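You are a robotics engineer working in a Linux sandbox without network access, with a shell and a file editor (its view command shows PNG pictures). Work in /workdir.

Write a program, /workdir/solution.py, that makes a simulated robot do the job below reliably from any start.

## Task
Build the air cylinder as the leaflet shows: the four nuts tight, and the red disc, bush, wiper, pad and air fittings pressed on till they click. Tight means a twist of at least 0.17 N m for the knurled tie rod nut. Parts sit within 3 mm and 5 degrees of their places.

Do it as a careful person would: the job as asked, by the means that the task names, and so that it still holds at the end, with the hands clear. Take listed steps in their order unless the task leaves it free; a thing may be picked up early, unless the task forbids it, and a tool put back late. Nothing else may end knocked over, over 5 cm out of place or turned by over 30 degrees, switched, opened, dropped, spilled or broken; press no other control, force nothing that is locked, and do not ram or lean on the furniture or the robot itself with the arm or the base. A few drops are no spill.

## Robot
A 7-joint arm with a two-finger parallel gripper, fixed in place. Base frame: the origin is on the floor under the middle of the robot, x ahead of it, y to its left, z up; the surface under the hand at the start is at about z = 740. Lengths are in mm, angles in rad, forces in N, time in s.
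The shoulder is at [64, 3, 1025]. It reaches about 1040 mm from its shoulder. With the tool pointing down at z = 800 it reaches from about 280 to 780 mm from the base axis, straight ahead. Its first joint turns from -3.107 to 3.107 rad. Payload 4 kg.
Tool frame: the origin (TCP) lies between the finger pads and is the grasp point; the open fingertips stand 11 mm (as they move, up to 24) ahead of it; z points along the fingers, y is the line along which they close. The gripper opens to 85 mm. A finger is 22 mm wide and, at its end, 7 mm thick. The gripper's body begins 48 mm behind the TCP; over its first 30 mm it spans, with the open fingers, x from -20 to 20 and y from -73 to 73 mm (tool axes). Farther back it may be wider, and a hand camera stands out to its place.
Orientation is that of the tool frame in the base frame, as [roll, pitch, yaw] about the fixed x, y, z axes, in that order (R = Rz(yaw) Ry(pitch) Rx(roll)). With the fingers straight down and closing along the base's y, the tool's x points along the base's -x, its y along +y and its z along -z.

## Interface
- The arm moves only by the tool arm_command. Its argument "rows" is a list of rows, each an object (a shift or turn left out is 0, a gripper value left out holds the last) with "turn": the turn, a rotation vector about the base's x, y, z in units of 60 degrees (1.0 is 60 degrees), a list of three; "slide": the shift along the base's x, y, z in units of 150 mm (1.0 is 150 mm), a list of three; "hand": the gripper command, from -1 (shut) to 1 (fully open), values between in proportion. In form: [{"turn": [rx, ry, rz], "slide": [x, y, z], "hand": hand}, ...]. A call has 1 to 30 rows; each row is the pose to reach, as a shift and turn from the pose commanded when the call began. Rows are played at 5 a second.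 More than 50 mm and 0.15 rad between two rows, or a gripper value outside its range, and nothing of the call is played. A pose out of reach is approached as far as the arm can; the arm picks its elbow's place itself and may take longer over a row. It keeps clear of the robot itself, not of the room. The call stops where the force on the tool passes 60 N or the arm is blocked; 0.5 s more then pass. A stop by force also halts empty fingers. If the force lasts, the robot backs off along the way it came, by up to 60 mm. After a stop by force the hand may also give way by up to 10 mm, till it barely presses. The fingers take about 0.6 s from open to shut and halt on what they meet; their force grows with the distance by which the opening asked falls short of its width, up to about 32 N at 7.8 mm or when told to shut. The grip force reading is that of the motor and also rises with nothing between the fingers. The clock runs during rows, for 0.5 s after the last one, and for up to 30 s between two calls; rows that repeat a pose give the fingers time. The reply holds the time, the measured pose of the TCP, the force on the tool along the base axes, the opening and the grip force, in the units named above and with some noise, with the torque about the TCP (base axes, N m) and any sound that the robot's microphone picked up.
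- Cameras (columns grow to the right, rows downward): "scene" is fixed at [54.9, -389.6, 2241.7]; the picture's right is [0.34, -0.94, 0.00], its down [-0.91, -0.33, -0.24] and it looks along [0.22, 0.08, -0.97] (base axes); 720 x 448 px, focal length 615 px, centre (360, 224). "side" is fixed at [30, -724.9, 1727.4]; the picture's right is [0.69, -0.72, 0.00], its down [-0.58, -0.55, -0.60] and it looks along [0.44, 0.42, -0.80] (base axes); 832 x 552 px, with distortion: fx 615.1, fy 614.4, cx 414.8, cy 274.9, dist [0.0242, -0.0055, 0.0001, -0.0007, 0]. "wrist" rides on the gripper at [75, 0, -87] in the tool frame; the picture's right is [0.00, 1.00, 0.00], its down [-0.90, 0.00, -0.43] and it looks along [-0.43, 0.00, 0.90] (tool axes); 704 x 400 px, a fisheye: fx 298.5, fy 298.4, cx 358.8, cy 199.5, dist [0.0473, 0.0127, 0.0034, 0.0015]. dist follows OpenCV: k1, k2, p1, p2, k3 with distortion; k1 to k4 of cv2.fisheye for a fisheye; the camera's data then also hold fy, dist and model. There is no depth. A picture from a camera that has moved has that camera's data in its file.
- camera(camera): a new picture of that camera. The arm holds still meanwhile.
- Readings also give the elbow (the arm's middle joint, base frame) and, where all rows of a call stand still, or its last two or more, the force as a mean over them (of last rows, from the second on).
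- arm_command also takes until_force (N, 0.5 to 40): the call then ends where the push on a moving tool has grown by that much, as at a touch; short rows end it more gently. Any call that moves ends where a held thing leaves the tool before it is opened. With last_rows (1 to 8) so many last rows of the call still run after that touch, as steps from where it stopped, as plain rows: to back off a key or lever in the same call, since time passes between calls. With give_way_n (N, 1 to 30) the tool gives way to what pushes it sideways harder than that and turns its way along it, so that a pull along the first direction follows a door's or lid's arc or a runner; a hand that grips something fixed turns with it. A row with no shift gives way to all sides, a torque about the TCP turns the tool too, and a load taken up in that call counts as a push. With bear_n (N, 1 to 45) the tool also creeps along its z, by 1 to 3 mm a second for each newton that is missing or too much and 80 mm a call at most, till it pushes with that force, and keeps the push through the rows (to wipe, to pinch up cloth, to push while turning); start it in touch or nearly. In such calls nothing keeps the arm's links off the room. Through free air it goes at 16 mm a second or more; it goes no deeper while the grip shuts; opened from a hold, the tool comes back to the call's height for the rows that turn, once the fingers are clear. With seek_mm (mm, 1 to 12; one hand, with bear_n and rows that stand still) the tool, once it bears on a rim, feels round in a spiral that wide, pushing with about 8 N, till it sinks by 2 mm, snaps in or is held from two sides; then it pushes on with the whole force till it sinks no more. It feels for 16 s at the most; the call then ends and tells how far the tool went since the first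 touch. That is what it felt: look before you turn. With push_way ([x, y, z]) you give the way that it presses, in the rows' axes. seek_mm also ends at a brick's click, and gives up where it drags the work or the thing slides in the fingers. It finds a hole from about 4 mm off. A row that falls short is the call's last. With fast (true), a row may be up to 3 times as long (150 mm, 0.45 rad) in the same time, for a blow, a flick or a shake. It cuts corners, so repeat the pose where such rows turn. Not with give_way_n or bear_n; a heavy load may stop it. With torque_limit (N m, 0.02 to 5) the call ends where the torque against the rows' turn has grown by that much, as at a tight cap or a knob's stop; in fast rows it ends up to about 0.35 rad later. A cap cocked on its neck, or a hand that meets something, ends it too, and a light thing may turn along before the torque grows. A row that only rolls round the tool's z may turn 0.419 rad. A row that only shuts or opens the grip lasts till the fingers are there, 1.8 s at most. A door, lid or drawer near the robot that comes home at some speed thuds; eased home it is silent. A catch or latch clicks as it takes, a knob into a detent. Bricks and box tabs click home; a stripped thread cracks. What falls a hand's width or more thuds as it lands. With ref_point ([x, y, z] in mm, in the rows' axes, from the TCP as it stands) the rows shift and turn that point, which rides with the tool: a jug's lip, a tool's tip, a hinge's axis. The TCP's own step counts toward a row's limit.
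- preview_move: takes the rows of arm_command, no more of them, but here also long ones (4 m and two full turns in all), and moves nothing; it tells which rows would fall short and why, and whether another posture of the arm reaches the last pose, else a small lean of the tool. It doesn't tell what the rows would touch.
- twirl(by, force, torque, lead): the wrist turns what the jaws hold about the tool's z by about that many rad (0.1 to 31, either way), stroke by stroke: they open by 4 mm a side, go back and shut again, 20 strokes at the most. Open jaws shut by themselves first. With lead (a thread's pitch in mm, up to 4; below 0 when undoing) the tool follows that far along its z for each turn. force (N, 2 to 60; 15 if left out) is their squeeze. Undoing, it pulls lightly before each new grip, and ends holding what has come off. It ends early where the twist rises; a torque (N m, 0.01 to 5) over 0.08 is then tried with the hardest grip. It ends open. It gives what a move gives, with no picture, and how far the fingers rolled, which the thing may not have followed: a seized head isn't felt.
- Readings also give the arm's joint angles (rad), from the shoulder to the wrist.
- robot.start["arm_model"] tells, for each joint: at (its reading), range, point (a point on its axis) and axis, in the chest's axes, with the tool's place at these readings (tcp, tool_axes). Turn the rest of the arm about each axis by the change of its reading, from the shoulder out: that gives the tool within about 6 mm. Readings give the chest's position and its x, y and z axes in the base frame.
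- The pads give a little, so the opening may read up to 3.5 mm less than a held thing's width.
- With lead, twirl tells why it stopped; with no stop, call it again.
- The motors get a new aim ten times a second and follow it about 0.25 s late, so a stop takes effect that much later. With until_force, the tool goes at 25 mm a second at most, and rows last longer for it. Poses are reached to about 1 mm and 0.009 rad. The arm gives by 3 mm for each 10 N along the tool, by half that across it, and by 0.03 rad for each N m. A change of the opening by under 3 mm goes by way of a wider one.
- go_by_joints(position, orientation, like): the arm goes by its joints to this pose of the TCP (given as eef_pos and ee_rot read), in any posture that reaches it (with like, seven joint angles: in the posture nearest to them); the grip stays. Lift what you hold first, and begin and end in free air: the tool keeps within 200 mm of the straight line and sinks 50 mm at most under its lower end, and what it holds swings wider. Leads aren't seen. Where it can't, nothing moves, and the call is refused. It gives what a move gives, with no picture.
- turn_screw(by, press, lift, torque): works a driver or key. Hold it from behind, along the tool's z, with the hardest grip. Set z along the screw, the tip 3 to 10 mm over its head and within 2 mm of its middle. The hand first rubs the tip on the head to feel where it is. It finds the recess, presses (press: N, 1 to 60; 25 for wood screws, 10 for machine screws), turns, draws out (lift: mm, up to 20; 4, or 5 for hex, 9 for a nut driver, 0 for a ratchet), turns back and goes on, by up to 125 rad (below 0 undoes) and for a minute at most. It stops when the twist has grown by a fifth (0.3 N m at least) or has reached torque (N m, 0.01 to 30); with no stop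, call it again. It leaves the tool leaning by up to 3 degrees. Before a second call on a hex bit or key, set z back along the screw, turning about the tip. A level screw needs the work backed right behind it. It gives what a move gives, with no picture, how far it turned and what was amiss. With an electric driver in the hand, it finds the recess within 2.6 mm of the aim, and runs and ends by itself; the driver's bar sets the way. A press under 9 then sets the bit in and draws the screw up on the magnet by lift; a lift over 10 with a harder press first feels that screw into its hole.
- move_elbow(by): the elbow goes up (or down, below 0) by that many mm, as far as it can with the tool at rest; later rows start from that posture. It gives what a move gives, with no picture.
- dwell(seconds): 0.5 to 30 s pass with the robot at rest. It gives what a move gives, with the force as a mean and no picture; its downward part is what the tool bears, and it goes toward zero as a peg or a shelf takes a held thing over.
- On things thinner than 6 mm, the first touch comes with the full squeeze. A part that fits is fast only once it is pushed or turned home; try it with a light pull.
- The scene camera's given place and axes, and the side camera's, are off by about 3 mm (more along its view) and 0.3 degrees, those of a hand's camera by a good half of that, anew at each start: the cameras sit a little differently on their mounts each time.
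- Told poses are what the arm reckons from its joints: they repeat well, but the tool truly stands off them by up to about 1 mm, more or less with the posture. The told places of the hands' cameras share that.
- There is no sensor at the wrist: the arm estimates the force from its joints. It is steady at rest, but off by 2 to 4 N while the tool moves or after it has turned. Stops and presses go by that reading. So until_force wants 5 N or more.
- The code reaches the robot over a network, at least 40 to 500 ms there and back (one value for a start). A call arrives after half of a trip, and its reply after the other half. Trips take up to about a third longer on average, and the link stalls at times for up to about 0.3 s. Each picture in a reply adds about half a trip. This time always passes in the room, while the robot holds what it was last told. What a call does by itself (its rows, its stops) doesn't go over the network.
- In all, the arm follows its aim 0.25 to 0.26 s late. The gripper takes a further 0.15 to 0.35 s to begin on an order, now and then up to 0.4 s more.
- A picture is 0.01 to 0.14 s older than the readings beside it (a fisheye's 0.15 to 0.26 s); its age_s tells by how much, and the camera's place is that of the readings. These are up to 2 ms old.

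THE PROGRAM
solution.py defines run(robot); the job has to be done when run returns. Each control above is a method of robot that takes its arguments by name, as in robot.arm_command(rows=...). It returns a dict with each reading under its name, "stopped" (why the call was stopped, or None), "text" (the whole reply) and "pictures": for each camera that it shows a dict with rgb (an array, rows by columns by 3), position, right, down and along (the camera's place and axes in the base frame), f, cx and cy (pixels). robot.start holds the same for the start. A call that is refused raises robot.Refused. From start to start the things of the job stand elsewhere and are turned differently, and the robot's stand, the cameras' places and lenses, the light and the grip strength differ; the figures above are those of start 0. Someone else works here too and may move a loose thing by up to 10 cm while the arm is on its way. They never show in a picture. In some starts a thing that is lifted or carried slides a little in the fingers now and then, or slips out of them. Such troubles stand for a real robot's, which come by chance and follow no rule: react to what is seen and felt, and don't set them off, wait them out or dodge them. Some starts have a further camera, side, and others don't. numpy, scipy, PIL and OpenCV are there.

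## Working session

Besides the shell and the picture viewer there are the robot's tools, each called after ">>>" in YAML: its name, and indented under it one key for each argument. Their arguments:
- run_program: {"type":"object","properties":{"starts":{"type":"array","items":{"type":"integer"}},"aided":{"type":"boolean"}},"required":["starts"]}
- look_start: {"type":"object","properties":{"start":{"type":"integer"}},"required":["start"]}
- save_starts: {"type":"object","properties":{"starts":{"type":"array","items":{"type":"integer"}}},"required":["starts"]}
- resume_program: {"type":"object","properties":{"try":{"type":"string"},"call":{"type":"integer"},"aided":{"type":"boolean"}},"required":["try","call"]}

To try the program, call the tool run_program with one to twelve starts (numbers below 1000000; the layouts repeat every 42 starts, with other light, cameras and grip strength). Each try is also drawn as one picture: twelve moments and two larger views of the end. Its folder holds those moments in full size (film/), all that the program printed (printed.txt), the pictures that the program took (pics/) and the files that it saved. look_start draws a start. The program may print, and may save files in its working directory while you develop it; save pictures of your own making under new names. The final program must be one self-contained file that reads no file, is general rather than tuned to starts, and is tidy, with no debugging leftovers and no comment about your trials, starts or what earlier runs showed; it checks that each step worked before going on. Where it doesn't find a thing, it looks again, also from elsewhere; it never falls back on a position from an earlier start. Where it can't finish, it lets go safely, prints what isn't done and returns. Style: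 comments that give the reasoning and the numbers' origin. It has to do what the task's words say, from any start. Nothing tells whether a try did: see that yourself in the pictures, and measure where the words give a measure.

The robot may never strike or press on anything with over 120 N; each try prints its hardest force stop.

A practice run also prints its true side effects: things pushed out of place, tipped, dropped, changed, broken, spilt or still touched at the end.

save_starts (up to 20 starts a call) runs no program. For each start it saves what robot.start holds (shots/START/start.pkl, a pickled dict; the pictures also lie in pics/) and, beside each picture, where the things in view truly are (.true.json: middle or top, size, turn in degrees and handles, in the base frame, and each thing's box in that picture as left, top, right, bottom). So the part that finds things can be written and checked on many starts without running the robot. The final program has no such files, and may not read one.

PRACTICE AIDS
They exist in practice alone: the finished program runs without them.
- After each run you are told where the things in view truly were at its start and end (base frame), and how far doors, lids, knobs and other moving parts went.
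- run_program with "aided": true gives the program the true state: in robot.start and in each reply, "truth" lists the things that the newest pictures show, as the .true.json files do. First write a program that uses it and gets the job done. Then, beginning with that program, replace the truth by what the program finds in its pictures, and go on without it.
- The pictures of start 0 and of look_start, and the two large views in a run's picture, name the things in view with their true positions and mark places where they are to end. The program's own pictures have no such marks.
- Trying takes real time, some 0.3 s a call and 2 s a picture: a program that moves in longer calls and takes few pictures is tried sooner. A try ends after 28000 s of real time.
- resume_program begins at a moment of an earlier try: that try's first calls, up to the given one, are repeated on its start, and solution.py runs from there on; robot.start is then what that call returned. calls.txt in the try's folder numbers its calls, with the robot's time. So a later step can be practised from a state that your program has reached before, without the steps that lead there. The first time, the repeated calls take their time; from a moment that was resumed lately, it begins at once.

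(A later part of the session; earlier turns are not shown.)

```bash
cd /workdir/dev; W=170 ./lk 034 | head -90
```

```text
JOB 20 fit rod bush after call 0 real 0
 hold rod bush | [-0.1 -0. 0.2] -0.00 s=0.74 | [-0.3 0. 0.6] -0.00 s=0.62 | [-1.8 0.3 2.8] -0.00 s=0.52 
 foot 118.5 [-1.23 0.63]
 #18 5 until=8 [510.5, -99.5, 901.9] y1.58 l0.00 -0.00 o 20.8 0.2 el -21 t 1110.1 FORCE ['heard: snap']
 pressed 8 [ 0.35 0.19 -0.09]
JOB 21 fit rod wiper ring after call 20 real 26
 hold rod wiper ring | [-0. -0. 0.1] 0.00 s=0.45 | [-0.1 -0. 0.2] 0.00 s=0.33 | [-4.2 -0.2 6. ] -0.35 s=0.32 
 foot 147.6 [0.89 0.8 ]
 foot 142.1 [1.43 0.23]
 #44 5 until=8 [510.3, -99.6, 910.1] y1.58 l0.00 0.00 o 21.2 0.1 el -35 t 1156.4 FORCE ['heard: snap']
 pressed 8 [0.15 0.09 0.11]
JOB 22 fit pressure pad after call 46 real 61
 hold pressure pad | [0.1 0. 0.1] 0.00 s=0.79 | [-0. 0.1 0.3] -0.00 s=0.67 | [-2.1 0.1 2.4] -0.04 s=0.50 
 foot 163.2 [-0.22 -0.04]
 foot 162.1 [-0.26 -0.97]
 #62 10 until=11 [511.9, -98.9, 932.8] y1.57 l0.01 -0.00 o 39.5 30.7 el -49 t 1189.2 ['heard: pop']
 foot 154.4 [ 0.17 -0.45]
 #69 5 until=8 [510.5, -99.6, 939.1] y1.57 l-0.00 0.00 o 0.0 21.2 el -49 t 1200.6 FORCE ['heard: snap']
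 pressed 8 [0.35 0.09 0.16]
JOB 23 fit air fitting after call 71 real 101
 hold air fitting | [-0.2 0.1 0. ] -0.00 s=0.54 | [-0. 0.1 0.8] -0.00 s=0.21 | [-10. -0.4 9.8] -0.09 s=0.40 
 foot 117.0 [-0.2 -0.34]
 foot 112.7 [-0.49 -0.49]
 #96 5 until=8 [510.3, -157.4, 902.1] y1.58 l0.00 0.01 o 0.0 20.7 el -50 t 1250.6 FORCE ['heard: snap']
 pressed 8 [0.01 0.29 0.16]
JOB 24 fit air fitting after call 98 real 140
SETBACK the arm did not get through (the arm was blocked (upper arm on something outside))
SETBACK the air fitting can't be made out
SETBACK the air fitting can't be made out
 hold air fitting | [-0.3 0. -0. ] 0.00 s=0.40 | [1.7 0.1 1.5] -0.00 s=0.34 | [-1.5 0.1 4. ] -0.16 s=0.60 NOTENOTE
 foot 31.0 [0.31 0.81]
 foot 25.8 [-0.03 1.01]
 #186 5 until=8 [510.3, -39.0, 818.4] y1.58 l-0.00 0.40 o 0.0 21.1 el 68 t 1476.4 FORCE ['heard: snap', 'hardest press of base, trunk or arm so far: 69 N', 'stops so far:
 pressed 8 [0.29 0.46 0.07]
```

```bash
cd /workdir/dev; F=1 ./lf 034_start23 'JOB 22' 'JOB 23' | sed -n '13,26p'; sed -n '/JOB 24/,$p' ../runs/034_start23/log.txt | grep -v -E "TRUTH| pic$" | sed -e 's/ F \[[^]]*\]//' -e "s/\['hardest.*//" -e 's/  */ /g' | cut -c1-150 | head -64
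```

```text
 TRUTH [511.0, -100.0, 926.0] fix [ 0.9 -0.3] foot 174.0 tilt 0 yaw -161.0
 hold pressure pad | [0.1 0. 0.1] 0.00 s=0.79 | [-0. 0.1 0.3] -0.00 s=0.67 | [-2.1 0.1 2.4] -0.04 s=0.50 
 #56 2 [512.3, -99.2, 945.4] y1.58 l-0.00 0.00 F [-1.1, 0.7, -0.2] o 39.5 30.9 t 1178.2 
 #57 1 until=6 [512.2, -99.3, 941.1] y1.58 l-0.00 0.00 F [0.9, 0.1, -0.5] o 39.5 30.9 t 1179.3 
 #58 5 until=6 [512.0, -98.8, 937.5] y1.58 l-0.00 0.00 F [-0.1, -0.9, 0.6] o 39.5 31.0 t 1181.0 stopped in row 4: FORCE 
 foot 163.2 [-0.22 -0.04]
 #59 10 until=11 [511.0, -98.9, 936.2] y1.57 l-0.00 0.00 F [-1.6, 1.2, 2.6] o 39.5 30.8 t 1183.8 
 #60 1 [510.8, -98.8, 936.2] y1.57 l-0.00 0.00 F [-0.1, -1.3, -1.0] o 39.5 30.2 t 1184.9 
 #61 3 until=6 [511.0, -98.8, 936.4] y1.57 l-0.00 0.00 F [-1.5, 2.7, 1.5] o 39.5 31.1 t 1186.3 stopped in row 3: FORCE 
 foot 162.1 [-0.26 -0.97]
 #62 10 until=11 [511.9, -98.9, 932.8] y1.57 l0.01 -0.00 F [-5.1, 1.1, 0.0] o 39.5 30.7 t 1189.2 ['heard: pop']
 #63 1 [511.9, -99.1, 932.5] y1.57 l0.01 -0.00 F [-2.8, -0.5, -0.2] o 39.5 30.9 t 1190.3 
 #64 2 until=6 [511.7, -99.2, 928.7] y1.57 l0.00 0.00 F [-1.5, 0.8, -0.5] o 39.5 30.8 t 1191.5 
 foot 154.4 [ 0.17 -0.45]
JOB 24 fit air fitting after call 98 real 140
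 #99 16 [632.7, -65.0, 863.8] y-0.16 l0.00 -0.05 o 26.0 0.1 el 10 t 1258.7 
 recheck air fitting 1 [628.1 -64.02 748.02] moved [-0.87 0.35 0. ] tilt 96.0 s 0.54 False
 find air fitting 0.84/0.55@628,-65,8,95 0.79/0.55@643,-67,14,0 0.49/0.31@619,-63,14,179
 #101 4 [634.3, -66.1, 794.4] y-0.16 l0.00 -0.05 o 26.0 0.0 el 10 t 1262.6 
 recheck air fitting 2 [628.08 -65.46 748.01] moved [ 0.07 -0.38 -0. ] tilt 96.0 s 0.48 False
 find air fitting 0.86/0.60@627,-64,8,95 0.76/0.46@645,-68,14,0 0.33/0.19@620,-64,14,179
 #103 6 until=6 [635.8, -65.9, 767.0] y-0.17 l0.00 -0.05 o 26.0 0.1 el 11 t 1267.1 
 #104 2 [635.8, -65.9, 767.5] y-0.17 l0.00 -0.05 o 16.8 30.5 el 11 t 1268.9 
HELD air fitting [-23.83 -0. 16.75] pitch -1.727
 #105 3 [634.3, -65.5, 797.3] y-0.17 l0.00 -0.05 o 16.8 31.0 el 10 t 1270.4 
 #106 16 [396.7, 335.2, 802.8] y-0.52 l-0.00 -0.06 o 16.8 30.8 el 43 t 1274.9 
 #107 9 until=6 [396.3, 336.4, 767.2] y-0.53 l-0.00 -0.06 o 16.8 30.6 el 43 t 1277.7 stopped in row 9: the force on the tool changed by as much as was
 #108 2 [396.2, 335.5, 767.0] y-0.53 l-0.00 -0.06 o 24.0 0.0 el 43 t 1279.4 
 #109 3 [395.4, 337.2, 794.7] y-0.53 l-0.00 -0.06 o 24.0 0.1 el 43 t 1280.9 
 #110 30 [476.3, 290.0, 840.9] y2.42 l-0.01 -1.03 o 26.5 0.1 el -191 t 1288.5 
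 #111 3 [481.7, 286.4, 842.6] y2.62 l-0.00 -1.10 o 26.5 0.2 el -139 t 1290.0 
 recheck air fitting 1 [389.84 338.6 748.01] moved [ 0.81 -2. -0. ] tilt 96.0 s 0.57 False
 find air fitting 1.07/0.66@410,327,14,0
 #113 13 [401.6, 331.7, 808.1] y2.62 l-0.00 0.37 o 26.5 0.1 el -234 t 1295.2 
 recheck air fitting 2 [410.75 327.13 754.4 ] moved [-0.1 0.02 -0. ] tilt 0.0 s 0.31 True
 find air fitting 0.94/0.63@389,339,8,96 0.40/0.09@377,347,14,179 0.26/0.15@471,282,16,95
 #115 13 [443.2, 313.3, 816.2] y2.63 l-0.03 -1.04 o 26.5 0.1 el -178 t 1300.1 stopped in row 13: the arm was blocked (upper arm on something outside);
SETBACK the arm did not get through (stopped in row 13: the arm was blocked (upper arm on something outside); the commanded pose is now the measured o
 #116 2 [443.1, 313.3, 816.3] y2.63 l-0.03 -1.04 o 26.5 0.1 el -178 t 1301.3 ['the upper arm leant on something, up to 10 N', 'hardest press of base, 
 #117 25 [399.7, 278.6, 1028.5] y0.69 l0.00 -0.00 o 26.5 0.1 el -146 t 1307.3 ['the upper arm leant on something, up to 9 N', 'hardest press of base, 
 #118 go_by_joints [399.9, 278.4, 1030.4] y0.69 l0.00 0.00 o 26.5 0.1 el -7 t 1311.2 
 #119 25 [483.3, 286.4, 843.0] y2.62 l0.00 -1.10 o 26.5 0.0 el -73 t 1317.4 
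 recheck air fitting 1 [389.14 338.07 748.02] moved [-0.68 -1.43 -0. ] tilt 96.0 s 0.56 False
 find air fitting 1.10/0.66@410,327,14,0
 #121 13 [401.6, 332.7, 808.0] y2.62 l0.00 0.36 o 26.5 0.1 el 15 t 1323.2 
 recheck air fitting 2 [410.7 327.03 754.4 ] moved [-0. 0. -0.] tilt 0.0 s 0.31 True
 find air fitting 0.93/0.62@389,339,8,95 0.46/0.16@377,347,14,179 0.35/0.23@386,352,8,95
 #123 13 [428.6, 316.7, 775.3] y2.63 l-0.01 -1.10 o 26.5 0.0 el -98 t 1328.5 
 recheck air fitting 2 [389.75 339.12 748.02] moved [ 0.16 -0.25 0. ] tilt 96.0 s 0.53 False
 find air fitting 0.86/0.51@407,328,14,0 0.75/0.50@389,338,8,95 0.20/0.11@383,340,14,179
 #125 14 [399.0, 333.9, 807.8] y2.62 l0.00 0.37 o 26.5 0.1 el 14 t 1334.4 
 recheck air fitting 2 [408.07 329.42 754.4 ] moved [ 0.55 0.56 -0. ] tilt 0.0 s 0.22 True
 find air fitting 0.93/0.61@389,339,8,95 0.44/0.13@376,346,14,179 0.35/0.23@388,350,8,95
 #127 13 [427.4, 316.4, 775.2] y2.61 l-0.00 -1.10 o 26.5 0.1 el -102 t 1340.2 
 recheck air fitting 2 [389.33 338.99 748.01] moved [ 0.03 -0.06 -0. ] tilt 96.0 s 0.56 False
 find air fitting 0.84/0.49@407,327,14,0 0.77/0.52@389,338,8,95 0.21/0.11@383,339,14,179
 #129 14 [398.3, 333.1, 807.9] y2.62 l0.00 0.37 o 26.5 0.0 el 10 t 1346.4 
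 recheck air fitting 2 [406.59 328.06 754.4 ] moved [-0.61 0.16 -0. ] tilt 0.0 s 0.18 True
 find air fitting 0.92/0.62@389,339,8,95 0.43/0.12@376,348,14,179 0.26/0.15@464,287,16,95
 #131 14 [429.1, 318.0, 774.9] y2.65 l-0.00 -1.10 o 26.5 0.0 el -101 t 1351.8 
 recheck air fitting 2 [389.93 339.16 748.01] moved [ 0.03 -0.28 -0.01] tilt 96.0 s 0.55 False
 find air fitting 0.81/0.46@408,329,14,0 0.75/0.52@388,337,8,95 0.20/0.10@383,340,14,179
SETBACK the air fitting can't be made out
 #133 2 [429.0, 318.0, 775.0] y2.65 l-0.00 -1.10 o 26.5 0.1 el -101 t 1354.2 
 #134 11 [441.7, 198.1, 949.1] y2.12 l-0.01 -0.45 o 85.2 0.2 el -72 t 1357.4 
 #136 7 [480.1, 355.5, 949.6] y2.33 l0.00 -0.45 o 85.2 0.1 el -77 t 1360.3 
 #138 6 [328.9, 336.1, 948.6] y2.54 l-0.00 -0.44 o 85.2 0.0 el -90 t 1363.0 
 find air fitting 0.95/0.64@388,338,8,95 0.50/0.28@375,343,14,179 0.39/0.25@398,329,14,0
 #140 8 [482.2, 287.5, 843.2] y2.63 l0.00 -1.10 o 26.0 0.1 el -83 t 1368.7 
 recheck air fitting 1 [389.37 337.93 748.01] moved [ 0.75 -0.89 -0.01] tilt 96.0 s 0.60 False
 find air fitting 1.06/0.64@410,326,14,0
 #142 13 [401.9, 332.9, 807.9] y2.62 l0.00 0.37 o 26.0 0.1 el 1 t 1374.3 
 recheck air fitting 2 [410.8 326.93 754.4 ] moved [-0.06 0.04 -0. ] tilt 0.0 s 0.30 True
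 find air fitting 0.93/0.62@389,339,8,95 0.48/0.18@377,346,14,179 0.23/0.12@396,336,14,0
 #144 13 [428.6, 316.8, 775.2] y2.63 l0.00 -1.10 o 26.0 0.1 el -108 t 1379.4 
 recheck air fitting 2 [389.92 339.09 748.01] moved [ 0.03 -0.25 -0.01] tilt 96.0 s 0.53 False
 find air fitting 0.76/0.42@407,327,14,0 0.75/0.51@389,339,8,95 0.20/0.11@383,340,14,179
 #146 14 [398.6, 332.5, 807.7] y2.62 l-0.00 0.37 o 26.0 0.1 el 0 t 1386.1 
```

View /workdir/runs/034_start23/film.png

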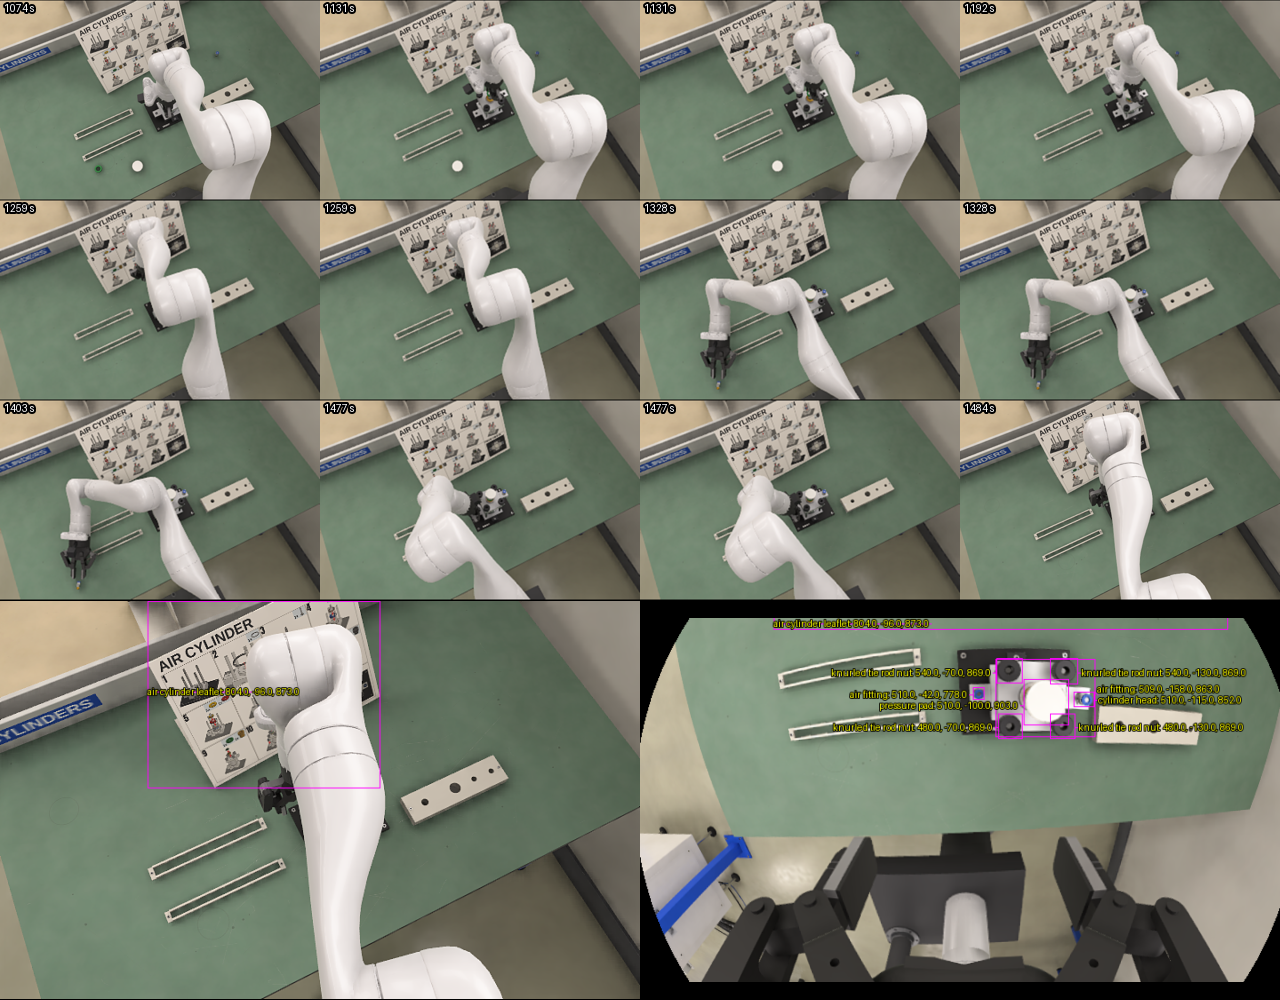

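```bash
cd /workdir; wc -l dev/src/*.py; cat dev/mk dev/lk dev/lf dev/ed.py
```

```text
  152 dev/src/10_geom.py
  128 dev/src/20_view.py
  172 dev/src/30_arm.py
  273 dev/src/45_shapes.py
  113 dev/src/50_chart.py
   54 dev/src/55_fixture.py
  274 dev/src/60_bench.py
  400 dev/src/70_handler.py
  404 dev/src/80_builder.py
 1970 total
#!/bin/bash
cd /workdir/dev; cat src/*.py devlog.py "$@" > ../solution.py; python -m py_compile ../solution.py
#!/bin/bash
# lk run : key lines
d=/workdir/runs/$1; [ -d $d ] || d=$(ls -d /workdir/runs/$1*/ | tail -1)
grep -E "JOB|SETBACK|  hold|  seen|  foot |pressed|heard|twirl|seek_|NOTE" $d/log.txt | sed -e 's/ F \[[^]]*\]//' -e 's/the force on the tool changed by as much as was asked[^[]*/FORCE /' -e 's/; the commanded pose is now the measured one//' -e 's/stopped in row [0-9]*: //' -e 's/it sank and bears again, or is held from two sides/SANK/' -e 's/the tool went since the first touch/went/' -e "s/, 'stopped: [^']*'//" -e 's/the twist at the wrist rose to the torque asked for/TIGHT/' -e 's/  */ /g' | cut -c1-${W:-200}
#!/bin/bash
# lf run 'from' 'to' : compact log between patterns
sed -n "/$2/,/$3/p" /workdir/runs/$1/log.txt | ( [ -n "$F" ] && cat || sed -e 's/ F \[[^]]*\]//' ) | sed -e 's/the force on the tool changed by as much as was asked[^[]*/FORCE /' -e 's/; the commanded pose is now the measured one//' -e 's/  */ /g' -e 's/ el -*[0-9]*//' | grep -v " pic$" | cut -c1-${W:-170}
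def sub(f,a,b):
    f='/workdir/dev/'+f; s=open(f).read(); assert s.count(a)==1,(f,a,s.count(a)); open(f,'w').write(s.replace(a,b))
def between(f,a,b,new):
    f='/workdir/dev/'+f; s=open(f).read(); i=s.index(a); j=s.index(b,i) if b else len(s); open(f,'w').write(s[:i]+new+s[j:])
G,V,A,S,C,F,B,H,U=['src/'+n+'.py' for n in '10_geom 20_view 30_arm 45_shapes 50_chart 55_fixture 60_bench 70_handler 80_builder'.split()]
```

```bash
cd /workdir/dev; cat src/10_geom.py src/20_view.py src/30_arm.py
```

```text
from collections import Counter

import cv2
import numpy as np
from scipy import ndimage
from scipy.optimize import least_squares
from scipy.spatial.transform import Rotation

# ---------------------------------------------------------------------------------------------
# Geometry and the hand camera
# ---------------------------------------------------------------------------------------------

UP = np.array([0.0, 0.0, 1.0])
BENCH = 740.0  # height of the work surface, from the robot's description


def vec(*values):
    return np.array(values, float)


def norm(v):
    return np.linalg.norm(v, axis=-1)


def unit(v):
    v = np.asarray(v, float)
    return v / (norm(v)[..., None] + 1e-12)


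def wrap(angle):
    return (angle + np.pi) % (2 * np.pi) - np.pi


def level(angle):
    """The horizontal unit vector(s) with this heading."""
    return np.stack([np.cos(angle), np.sin(angle), np.zeros_like(angle, float)], -1)


def heading(v):
    return np.arctan2(v[1], v[0])


def at_height(p, z):
    return vec(p[0], p[1], z)


def rot(rotvec):
    return cv2.Rodrigues(np.asarray(rotvec, float))[0]


def rotvec_of(matrix):
    return Rotation.from_matrix(matrix).as_rotvec()


def angle_between(a, b):
    return np.arctan2(norm(np.cross(a, b)), np.sum(a * b, -1))


def swing(a, b):
    """The shortest turn from direction a to direction b, as a rotation vector."""
    return unit(np.cross(a, b)) * angle_between(a, b)


def hand_axes(yaw, lean=(0, 0, 0)):
    """Tool axes with the fingers down and the camera toward x, then leant, then turned by yaw."""
    return rot(UP * yaw) @ rot(lean) @ np.diag([1.0, -1.0, -1.0])


def yaw_and_lean(axes):
    lean = swing(-UP, axes[:, 2])
    yaw = heading((rot(-lean) @ axes)[:, 0])
    return yaw, rot(-UP * yaw) @ lean


def sample(image, uv):
    """Bilinear values of an image at pixel positions of any shape."""
    flat = uv.reshape(-1, 2).astype(np.float32)
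    count = len(flat)
    grid = np.resize(flat, (count // 1024 + 1, 1024, 2))  # remap wants sides under 32767
    values = cv2.remap(image, grid, None, cv2.INTER_LINEAR, borderMode=cv2.BORDER_REPLICATE)
    return values.reshape((-1,) + image.shape[2:])[:count].reshape(uv.shape[:-1] + image.shape[2:])


class Pose:
    def __init__(self, pos, axes=np.eye(3)):
        self.pos, self.axes = np.asarray(pos, float), axes

    def out(self, points):
        """From this frame to the outer one."""
        return np.asarray(points, float) @ self.axes.T + self.pos

    def into(self, points):
        return (points - self.pos) @ self.axes

    def __mul__(self, inner):
        return Pose(self.out(inner.pos), self.axes @ inner.axes)

    def inverse(self):
        return Pose(-self.pos @ self.axes, self.axes.T)

    def shifted(self, by):
        return Pose(self.pos + by, self.axes)

    def backed(self, distance):
        return self.shifted(-self.axis * distance)

    def turned(self, turn, about):
        return Pose(about, rot(turn)) * self.shifted(-about)

    def turn_to(self, other):
        return rotvec_of(other.axes @ self.axes.T)

    def toward(self, other, share):
        return Pose(self.pos + (other.pos - self.pos) * share,
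                    rot(self.turn_to(other) * share) @ self.axes)

    @property
    def axis(self):
        return self.axes[:, 2]


def standing(pos, axis=UP):
    return Pose(pos, rot(swing(UP, axis)) if axis[2] > -0.999 else np.diag([1.0, -1.0, -1.0]))


class Solid:
    """A box, or a cylinder where only one half width is given, from low to top along its z."""

    def __init__(self, pose, halves, low, top):
        self.pose = pose * Pose(UP * (low + top) / 2)
        self.half = vec(*halves, (top - low) / 2)
        self.size = norm(self.half)

    def gap(self, points):
        """Distance of points from its surface; below 0 inside."""
        p = abs(self.pose.into(points))
        if len(self.half) == 2:
            p = np.stack([np.hypot(p[..., 0], p[..., 1]), p[..., 2]], -1)
        p -= self.half
        return norm(np.maximum(p, 0)) + np.minimum(p.max(-1), 0)

    def grown(self, sideways, downward):
        return Solid(self.pose, self.half[:-1] + sideways, -self.half[-1] - downward, self.half[-1])


def gap_to(solids, points):
    """Distance of each point from the nearest solid, up to 99 mm."""
    low, high = points.reshape(-1, 3).min(0), points.reshape(-1, 3).max(0)
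    near = [s for s in solids if norm(s.pose.pos - s.pose.pos.clip(low, high)) < s.size + 99]
    return np.min([solid.gap(points) for solid in near] + [np.full(points.shape[:-1], 99.0)], 0)


def tip_ahead(opening):
    """How far the fingertips stand ahead of the TCP. They swing on 57.5 mm links, which gives
    the described 11 mm when open and 24 mm when shut."""
    return np.sqrt(57.5 ** 2 - (opening / 2 - 5.5) ** 2) - 33.2


def finger_prisms(opening):
    """The gripper's pieces as (half width in x, outline in y and z), measured in the hand
    camera's pictures: pad, its backing, inner link, middle joint, outer link; then the palm."""
    y, z = opening / 2, tip_ahead(opening)
    one_side = [
        (11.0, [(y, z), (y + 7, z), (y + 7, z - 38), (y, z - 38)]),
        (8.0, [(y + 7, z - 9), (y + 13, z - 11), (y + 13, z - 38), (y + 7, z - 38)]),
        (14.0, [(y, z - 38), (y + 13, z - 37), (22, -72), (8, -66)]),
        (8.0, [(y + 10, z - 42), (y + 28, z - 45), (y + 28, z - 62), (y + 4, z - 62)]),
        (14.0, [(y + 20, z - 44), (y + 32, z - 45), (71, -78), (56, -78)])]
    prisms = [(w, np.array(o) * [side, 1]) for w, o in one_side for side in (1, -1)]
    return prisms + [(20.0, vec((-25, -52), (25, -52), (40, -78), (-40, -78)))]


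def hand_cloud(opening):
    """Points all over the gripper, the wrist behind it and the camera, in the tool's frame."""
    points = [(x, *yz) for half, outline in finger_prisms(opening) for x in (-half, 0, half)
              for a, b in zip(outline, np.roll(outline, 1, 0))
              for yz in np.linspace(a, b, int(norm(b - a) / 7) + 1, endpoint=False)]
    points += [42 * level(a * np.pi / 6) - UP * z for a in range(12) for z in range(80, 360, 25)]
    points += [(x, y, z) for x in range(40, 101, 15) for y in range(-30, 31, 15)
               for z in (-72, -100, -130)]
    return vec(*points)


def ramp(x, zero, one):
    return np.clip((x - zero) / (one - zero), 0, 1)


# Where the description puts the hand camera in the tool's frame (axes: right, down, along).
CAMERA = Pose([75, 0, -87], rot([0, -0.445, 0]) @ rot(UP * np.pi / 2))


class View:
    """A picture of the hand camera (a fisheye) with its place, and the colours in it."""

    def __init__(self, picture, tool, opening, mount):
        self.rgb = np.asarray(picture["rgb"], np.float32)
        self.focal = vec(picture["f"], picture["fy"])
        self.centre = vec(picture["cx"], picture["cy"])
        self.lens = np.r_[picture["dist"][::-1], 1.0]
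        u, _, vt = np.linalg.svd(np.array([picture[k] for k in ("right", "down", "along")]).T)
        self.told, self.tool = Pose(picture["position"], u @ vt), tool
        carried = tool * CAMERA
        self.offset = np.r_[self.told.pos - carried.pos, rotvec_of(self.told.axes @ carried.axes.T)]
        self.pos, self.axes = carried.pos, carried.axes
        self._hide_gripper(opening)
        self.remount(mount)
        self._colours = {}

    def remount(self, mount):
        """Corrects the told place: by a shift and a turn in the camera's own axes (six numbers),
        and by its mean offset from the place where the tool's reading puts it (six more)."""
        axes = rot(-mount[9:]) @ self.told.axes
        self.pos = self.told.pos - mount[6:9] + axes @ mount[:3]
        self.axes = axes @ rot(mount[3:6])

    def project(self, points):
        q = (points - self.pos) @ self.axes
        off = np.hypot(q[..., 0], q[..., 1]) + 1e-9
        angle = np.minimum(np.arctan2(off, q[..., 2]), 1.5)
        scale = angle * np.polyval(self.lens, angle * angle) / off
        return q[..., :2] * scale[..., None] * self.focal + self.centre

    def sees(self, uv):
        return sample(self.clear, uv)

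    def hide(self, points):
        """Rules out the pixels behind a convex thing."""
        hull = cv2.convexHull(np.round(self.project(points)).astype(np.int32))
        cv2.fillConvexPoly(self.clear, hull, 0)

    def _hide_gripper(self, opening):
        self.clear = np.zeros(self.rgb.shape[:2], np.float32)
        cv2.circle(self.clear[2:-2], tuple(int(c) for c in self.centre), 345, 1, -1)  # bright disc
        for half, outline in finger_prisms(opening):
            self.hide(self.tool.out([(x, y, z) for x in (half, -half) for y, z in outline]))
        no_chinks = cv2.morphologyEx(self.clear, cv2.MORPH_OPEN, np.ones((15, 15), np.uint8))
        self.clear = cv2.erode(no_chinks, np.ones((7, 7), np.uint8), borderValue=0)

    def colour(self, name):
        """How much (0 to 1) each pixel is of that colour. Light and colour cast vary, so the
        log ratios of red and blue to green, and log brightness, count from the green mat's."""
        if not self._colours:
            r, g, b = cv2.split(np.log(cv2.GaussianBlur(self.rgb, (0, 0), 0.6) + 10))
            tones = np.stack([r - g, b - g, g])
            greenish = (tones[0] < -0.11) & (tones[1] < 0) & (g > 4) & (self.clear > 0)
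            mat = np.median(tones[:, greenish], 1) if greenish.sum() > 500 else vec(-.17, -.15, 5)
            self._colours["tones"] = tones - mat[:, None, None].astype(np.float32)
        if name not in self._colours:
            self._colours[name] = COLOURS[name](*self._colours["tones"]).astype(np.float32)
        return self._colours[name]


def greyness(r, b):
    return ramp(r + b, 0.08, 0.2) * ramp(abs(r - b - 0.03), 0.24, 0.14)


def yellowness(warmth, brightness):
    """Yellow pales in bright light, so its edge is put at half of the best lit tint nearby."""
    full = cv2.dilate(warmth * ramp(brightness, -0.8, -0.1), np.ones((7, 7)))
    return ramp(warmth / np.maximum(full, 0.6), 0.35, 0.65) * ramp(brightness, -1.4, -0.9)


# Typical (red, blue, brightness) against the mat: black (.16, .15, -.7), metal and white (.18,
# .14, .4), blue (-.2, .6), brown (.29, .03, -.5), red (1.2, .1), yellow and brass (.3, -.7),
# green (-.46, -.33). The ramps lie about half way between neighbours.
COLOURS = {
    "mat": lambda r, b, v: ramp(np.hypot(r, b), 0.16, 0.08) * ramp(v, -0.9, -0.6),
    "black": lambda r, b, v: np.maximum(greyness(r, b) * ramp(v, -0.15, -0.45),
                                        ramp(v, -0.5, -0.8) * ramp(abs(r - b), 0.24, 0.14)),
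    "light": lambda r, b, v: greyness(r, b) * ramp(v, -0.35, -0.05),
    "grey": lambda r, b, v: greyness(r, b),
    "blue": lambda r, b, v: ramp(b - r, 0.18, 0.5),
    "brown": lambda r, b, v: (ramp(r - b, 0.09, 0.19) * ramp(v, -0.05, -0.3) * ramp(r, 0.6, 0.45)
                              * ramp(b, -0.2, -0.1)),
    "red": lambda r, b, v: ramp(r, 0.4, 0.75) * ramp(b, -0.35, -0.2),
    "yellow": lambda r, b, v: yellowness(r - b, v) * ramp(b, -0.05, -0.2),
    "green": lambda r, b, v: ramp(r, -0.1, -0.3) * ramp(b, -0.05, -0.18),
}


# ---------------------------------------------------------------------------------------------
# The arm
# ---------------------------------------------------------------------------------------------

class Setback(Exception):
    """A step did not go as meant; the caller may put things right and try again."""


class Defeat(Exception):
    """The job can't be finished."""


class Arm:
    """Moves by poses. `tool` is the measured pose. Rows count from the commanded one, which the
    robot doesn't tell; it is kept here as `aim`, and learnt anew after every stop."""

    def __init__(self, robot):
        self.robot = robot
        self.opening_asked = 85.0
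        self.sounds = ""
        self._take(robot.start)
        self._forget_aim()
        model = robot.start["arm_model"]
        points = np.array(model["point"]) + robot.start["chest position"]
        self.shoulder = at_height(points[0], points[1][2])
        self.upper = norm(points[3] - points[1])
        self.fore = norm(points[5] - points[3])
        self.hand = norm(np.array(model["tcp"]) - model["point"][5])
        self.limits = np.array(model["range"])

    def _take(self, reply):
        self.tool = Pose(reply["eef_pos"], Rotation.from_euler("xyz", reply["ee_rot"]).as_matrix())
        self.elbow = np.array(reply["elbow"], float)
        self.opening = reply["opening"]
        self.stopped = reply["stopped"] or ""
        self.sounds += reply.get("heard") or ""

    def _forget_aim(self):
        self.aim, self.agreed = self.tool, 0

    def _learn_aim(self):
        """Free moves end up to 0.6 mm off at random, so their running mean is the aim's error."""
        self.agreed = 1 if norm(self.tool.pos - self.aim.pos) > 1.6 else min(self.agreed + 1, 6)
        self.aim = self.aim.toward(self.tool, 1 / self.agreed)

    def call(self, control, **arguments):
        try:
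            reply = getattr(self.robot, control)(**arguments)
        except self.robot.Refused as refusal:
            raise Setback(f"the robot refused a move: {refusal}")
        if control != "camera":
            self._take(reply)
        return reply

    def wrist(self, pose):
        return pose.out(-UP * self.hand)

    def posture(self, pose, margin=0.12):
        """Joint angles with the elbow straight up, or None where the pose is out of reach."""
        wrist = self.wrist(pose) - self.shoulder
        a, b, d = self.upper, self.fore, norm(wrist)
        if not a - b < d < a + b - 80 * margin:
            return None
        bend = np.arccos((d * d - a * a - b * b) / (2 * a * b))
        lift = angle_between(wrist, UP) - np.arctan2(b * np.sin(bend), a + b * np.cos(bend))
        forearm = rot(UP * heading(wrist)) @ rot([0, lift + bend, 0])
        m = forearm.T @ pose.axes @ np.diag([-1, -1, 1])
        joints = vec(heading(wrist), lift, 0, bend, -np.arctan2(m[1, 2], m[0, 2]),
                     np.arccos(np.clip(m[2, 2], -1, 1)), -np.arctan2(m[2, 1], -m[2, 0]))
        inside = (joints > self.limits[:, 0] + margin) & (joints < self.limits[:, 1] - margin)
        return joints if inside.all() else None

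    def bearing(self, pos):
        return heading(pos - self.shoulder)

    def radius(self, pos):
        return norm((pos - self.shoulder)[..., :2])

    def polar(self, bearing, radius, z):
        return at_height(self.shoulder + radius * level(bearing), z)

    def play(self, poses, opening=None, **options):
        """Sends poses as rows, 30 to a call. False if a call was stopped or fell short."""
        if opening is not None:
            self.opening_asked = float(np.clip(opening, 0, 85))
        for first in range(0, len(poses), 30):
            batch = poses[first:first + 30]
            rows = [{"slide": ((pose.pos - self.aim.pos) / 150).tolist(),
                     "turn": (self.aim.turn_to(pose) / (np.pi / 3)).tolist(),
                     "hand": self.opening_asked / 42.5 - 1} for pose in batch]
            reply = self.call("arm_command", rows=rows, **options)
            self.aim = batch[-1]
            if self.stopped or "out of reach" in reply["text"] or "bear_n" in options:
                self._forget_aim()
                return False
        return True

    def line(self, end, step=45.0, start=None):
        """Poses along a straight line; a row may be 50 mm and 0.15 rad long at most."""
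        start = start or self.aim
        count = int(max(norm(end.pos - start.pos) / step, norm(start.turn_to(end)) / 0.14)) + 1
        return [start.toward(end, (k + 1) / count) for k in range(count)]

    def coordinates(self, pose):
        """Bearing, radius, height, yaw and lean. The yaw lies within half a turn of the outward
        direction, as the last joint's range does, so no way between two crosses its end."""
        yaw, lean = yaw_and_lean(pose.axes)
        outward = self.bearing(self.wrist(pose))
        return vec(self.bearing(pose.pos), self.radius(pose.pos), pose.pos[2],
                   wrap(yaw - outward) + outward, *lean)

    def turning(self, pose):
        """How far the wrist must roll to get to a pose."""
        return abs(self.coordinates(pose)[3] - self.coordinates(self.aim)[3])

    def arc(self, end):
        """Poses round the robot's axis."""
        a, b = self.coordinates(self.aim), self.coordinates(end)
        d = b - a
        length = norm(vec(d[0] * max(a[1], b[1]), d[1], d[2]))
        count = int(max(length / 42, (abs(d[3]) + norm(d[4:])) / 0.135)) + 1
        return [Pose(self.polar(*c[:3]), hand_axes(c[3], c[4:]))
                for c in np.linspace(a, b, count + 1)[1:]]

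    def follow(self, poses, opening=None):
        """Plays a way through free air and rests at its end, so that a picture may follow."""
        if not self.play(poses + poses[-1:], opening):
            raise Setback(f"the arm did not get through ({self.stopped or 'out of reach'})")
        self._learn_aim()

    def move(self, pose, step=45.0, opening=None):
        self.follow(self.line(pose, step), opening)

    def settle(self, pose):
        """The arm ignores errors under 0.6 mm. So a pose is taken anew, a little higher or
        lower each time, until it is hit closely enough sideways."""
        for attempt in range(6):
            if norm((pose.pos - self.tool.pos)[:2]) < 0.35 + 0.03 * attempt:
                break
            self.move(pose.shifted(UP * (2.0, 0.0, 1.5, -0.5)[attempt % 4]))

    def set_opening(self, opening):
        self.play([self.aim] * 2, opening)

    def touch(self, pose, force=6, step=5.0):
        """Moves slowly toward a pose; True if it met something on the way. The force reading is
        off by up to 4 N in motion, so 6 N is the lightest sure touch."""
        met = not self.play(self.line(pose, step), until_force=force)
        if "left the tool" in self.stopped:
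            raise Setback("the part slipped out of the fingers")
        return met

    def rub(self, centre, radius):
        """Slides a part that bears on a rim once round a circle. Aimed 3 mm too deep, the arm
        pushes with 5 N, and where the part finds its hole it sinks by that much and no more."""
        middle = at_height(centre, self.tool.pos[2] - 3)
        self.play([Pose(middle + radius * level(angle), self.aim.axes)
                   for angle in 3 * radius + np.linspace(0, 7, 10)], until_force=11)
        self.play([self.tool])

    def straighten(self, pose):
        """Goes to a pose by the joints, so that the elbow ends straight up."""
        self.call("go_by_joints", position=pose.pos.tolist(), like=self.posture(pose, 0).tolist(),
                  orientation=Rotation.from_matrix(pose.axes).as_euler("xyz").tolist())
        self._forget_aim()

    def twirl(self, **arguments):
        self.call("twirl", **arguments)
        self._forget_aim()
        self.opening_asked = self.opening
```

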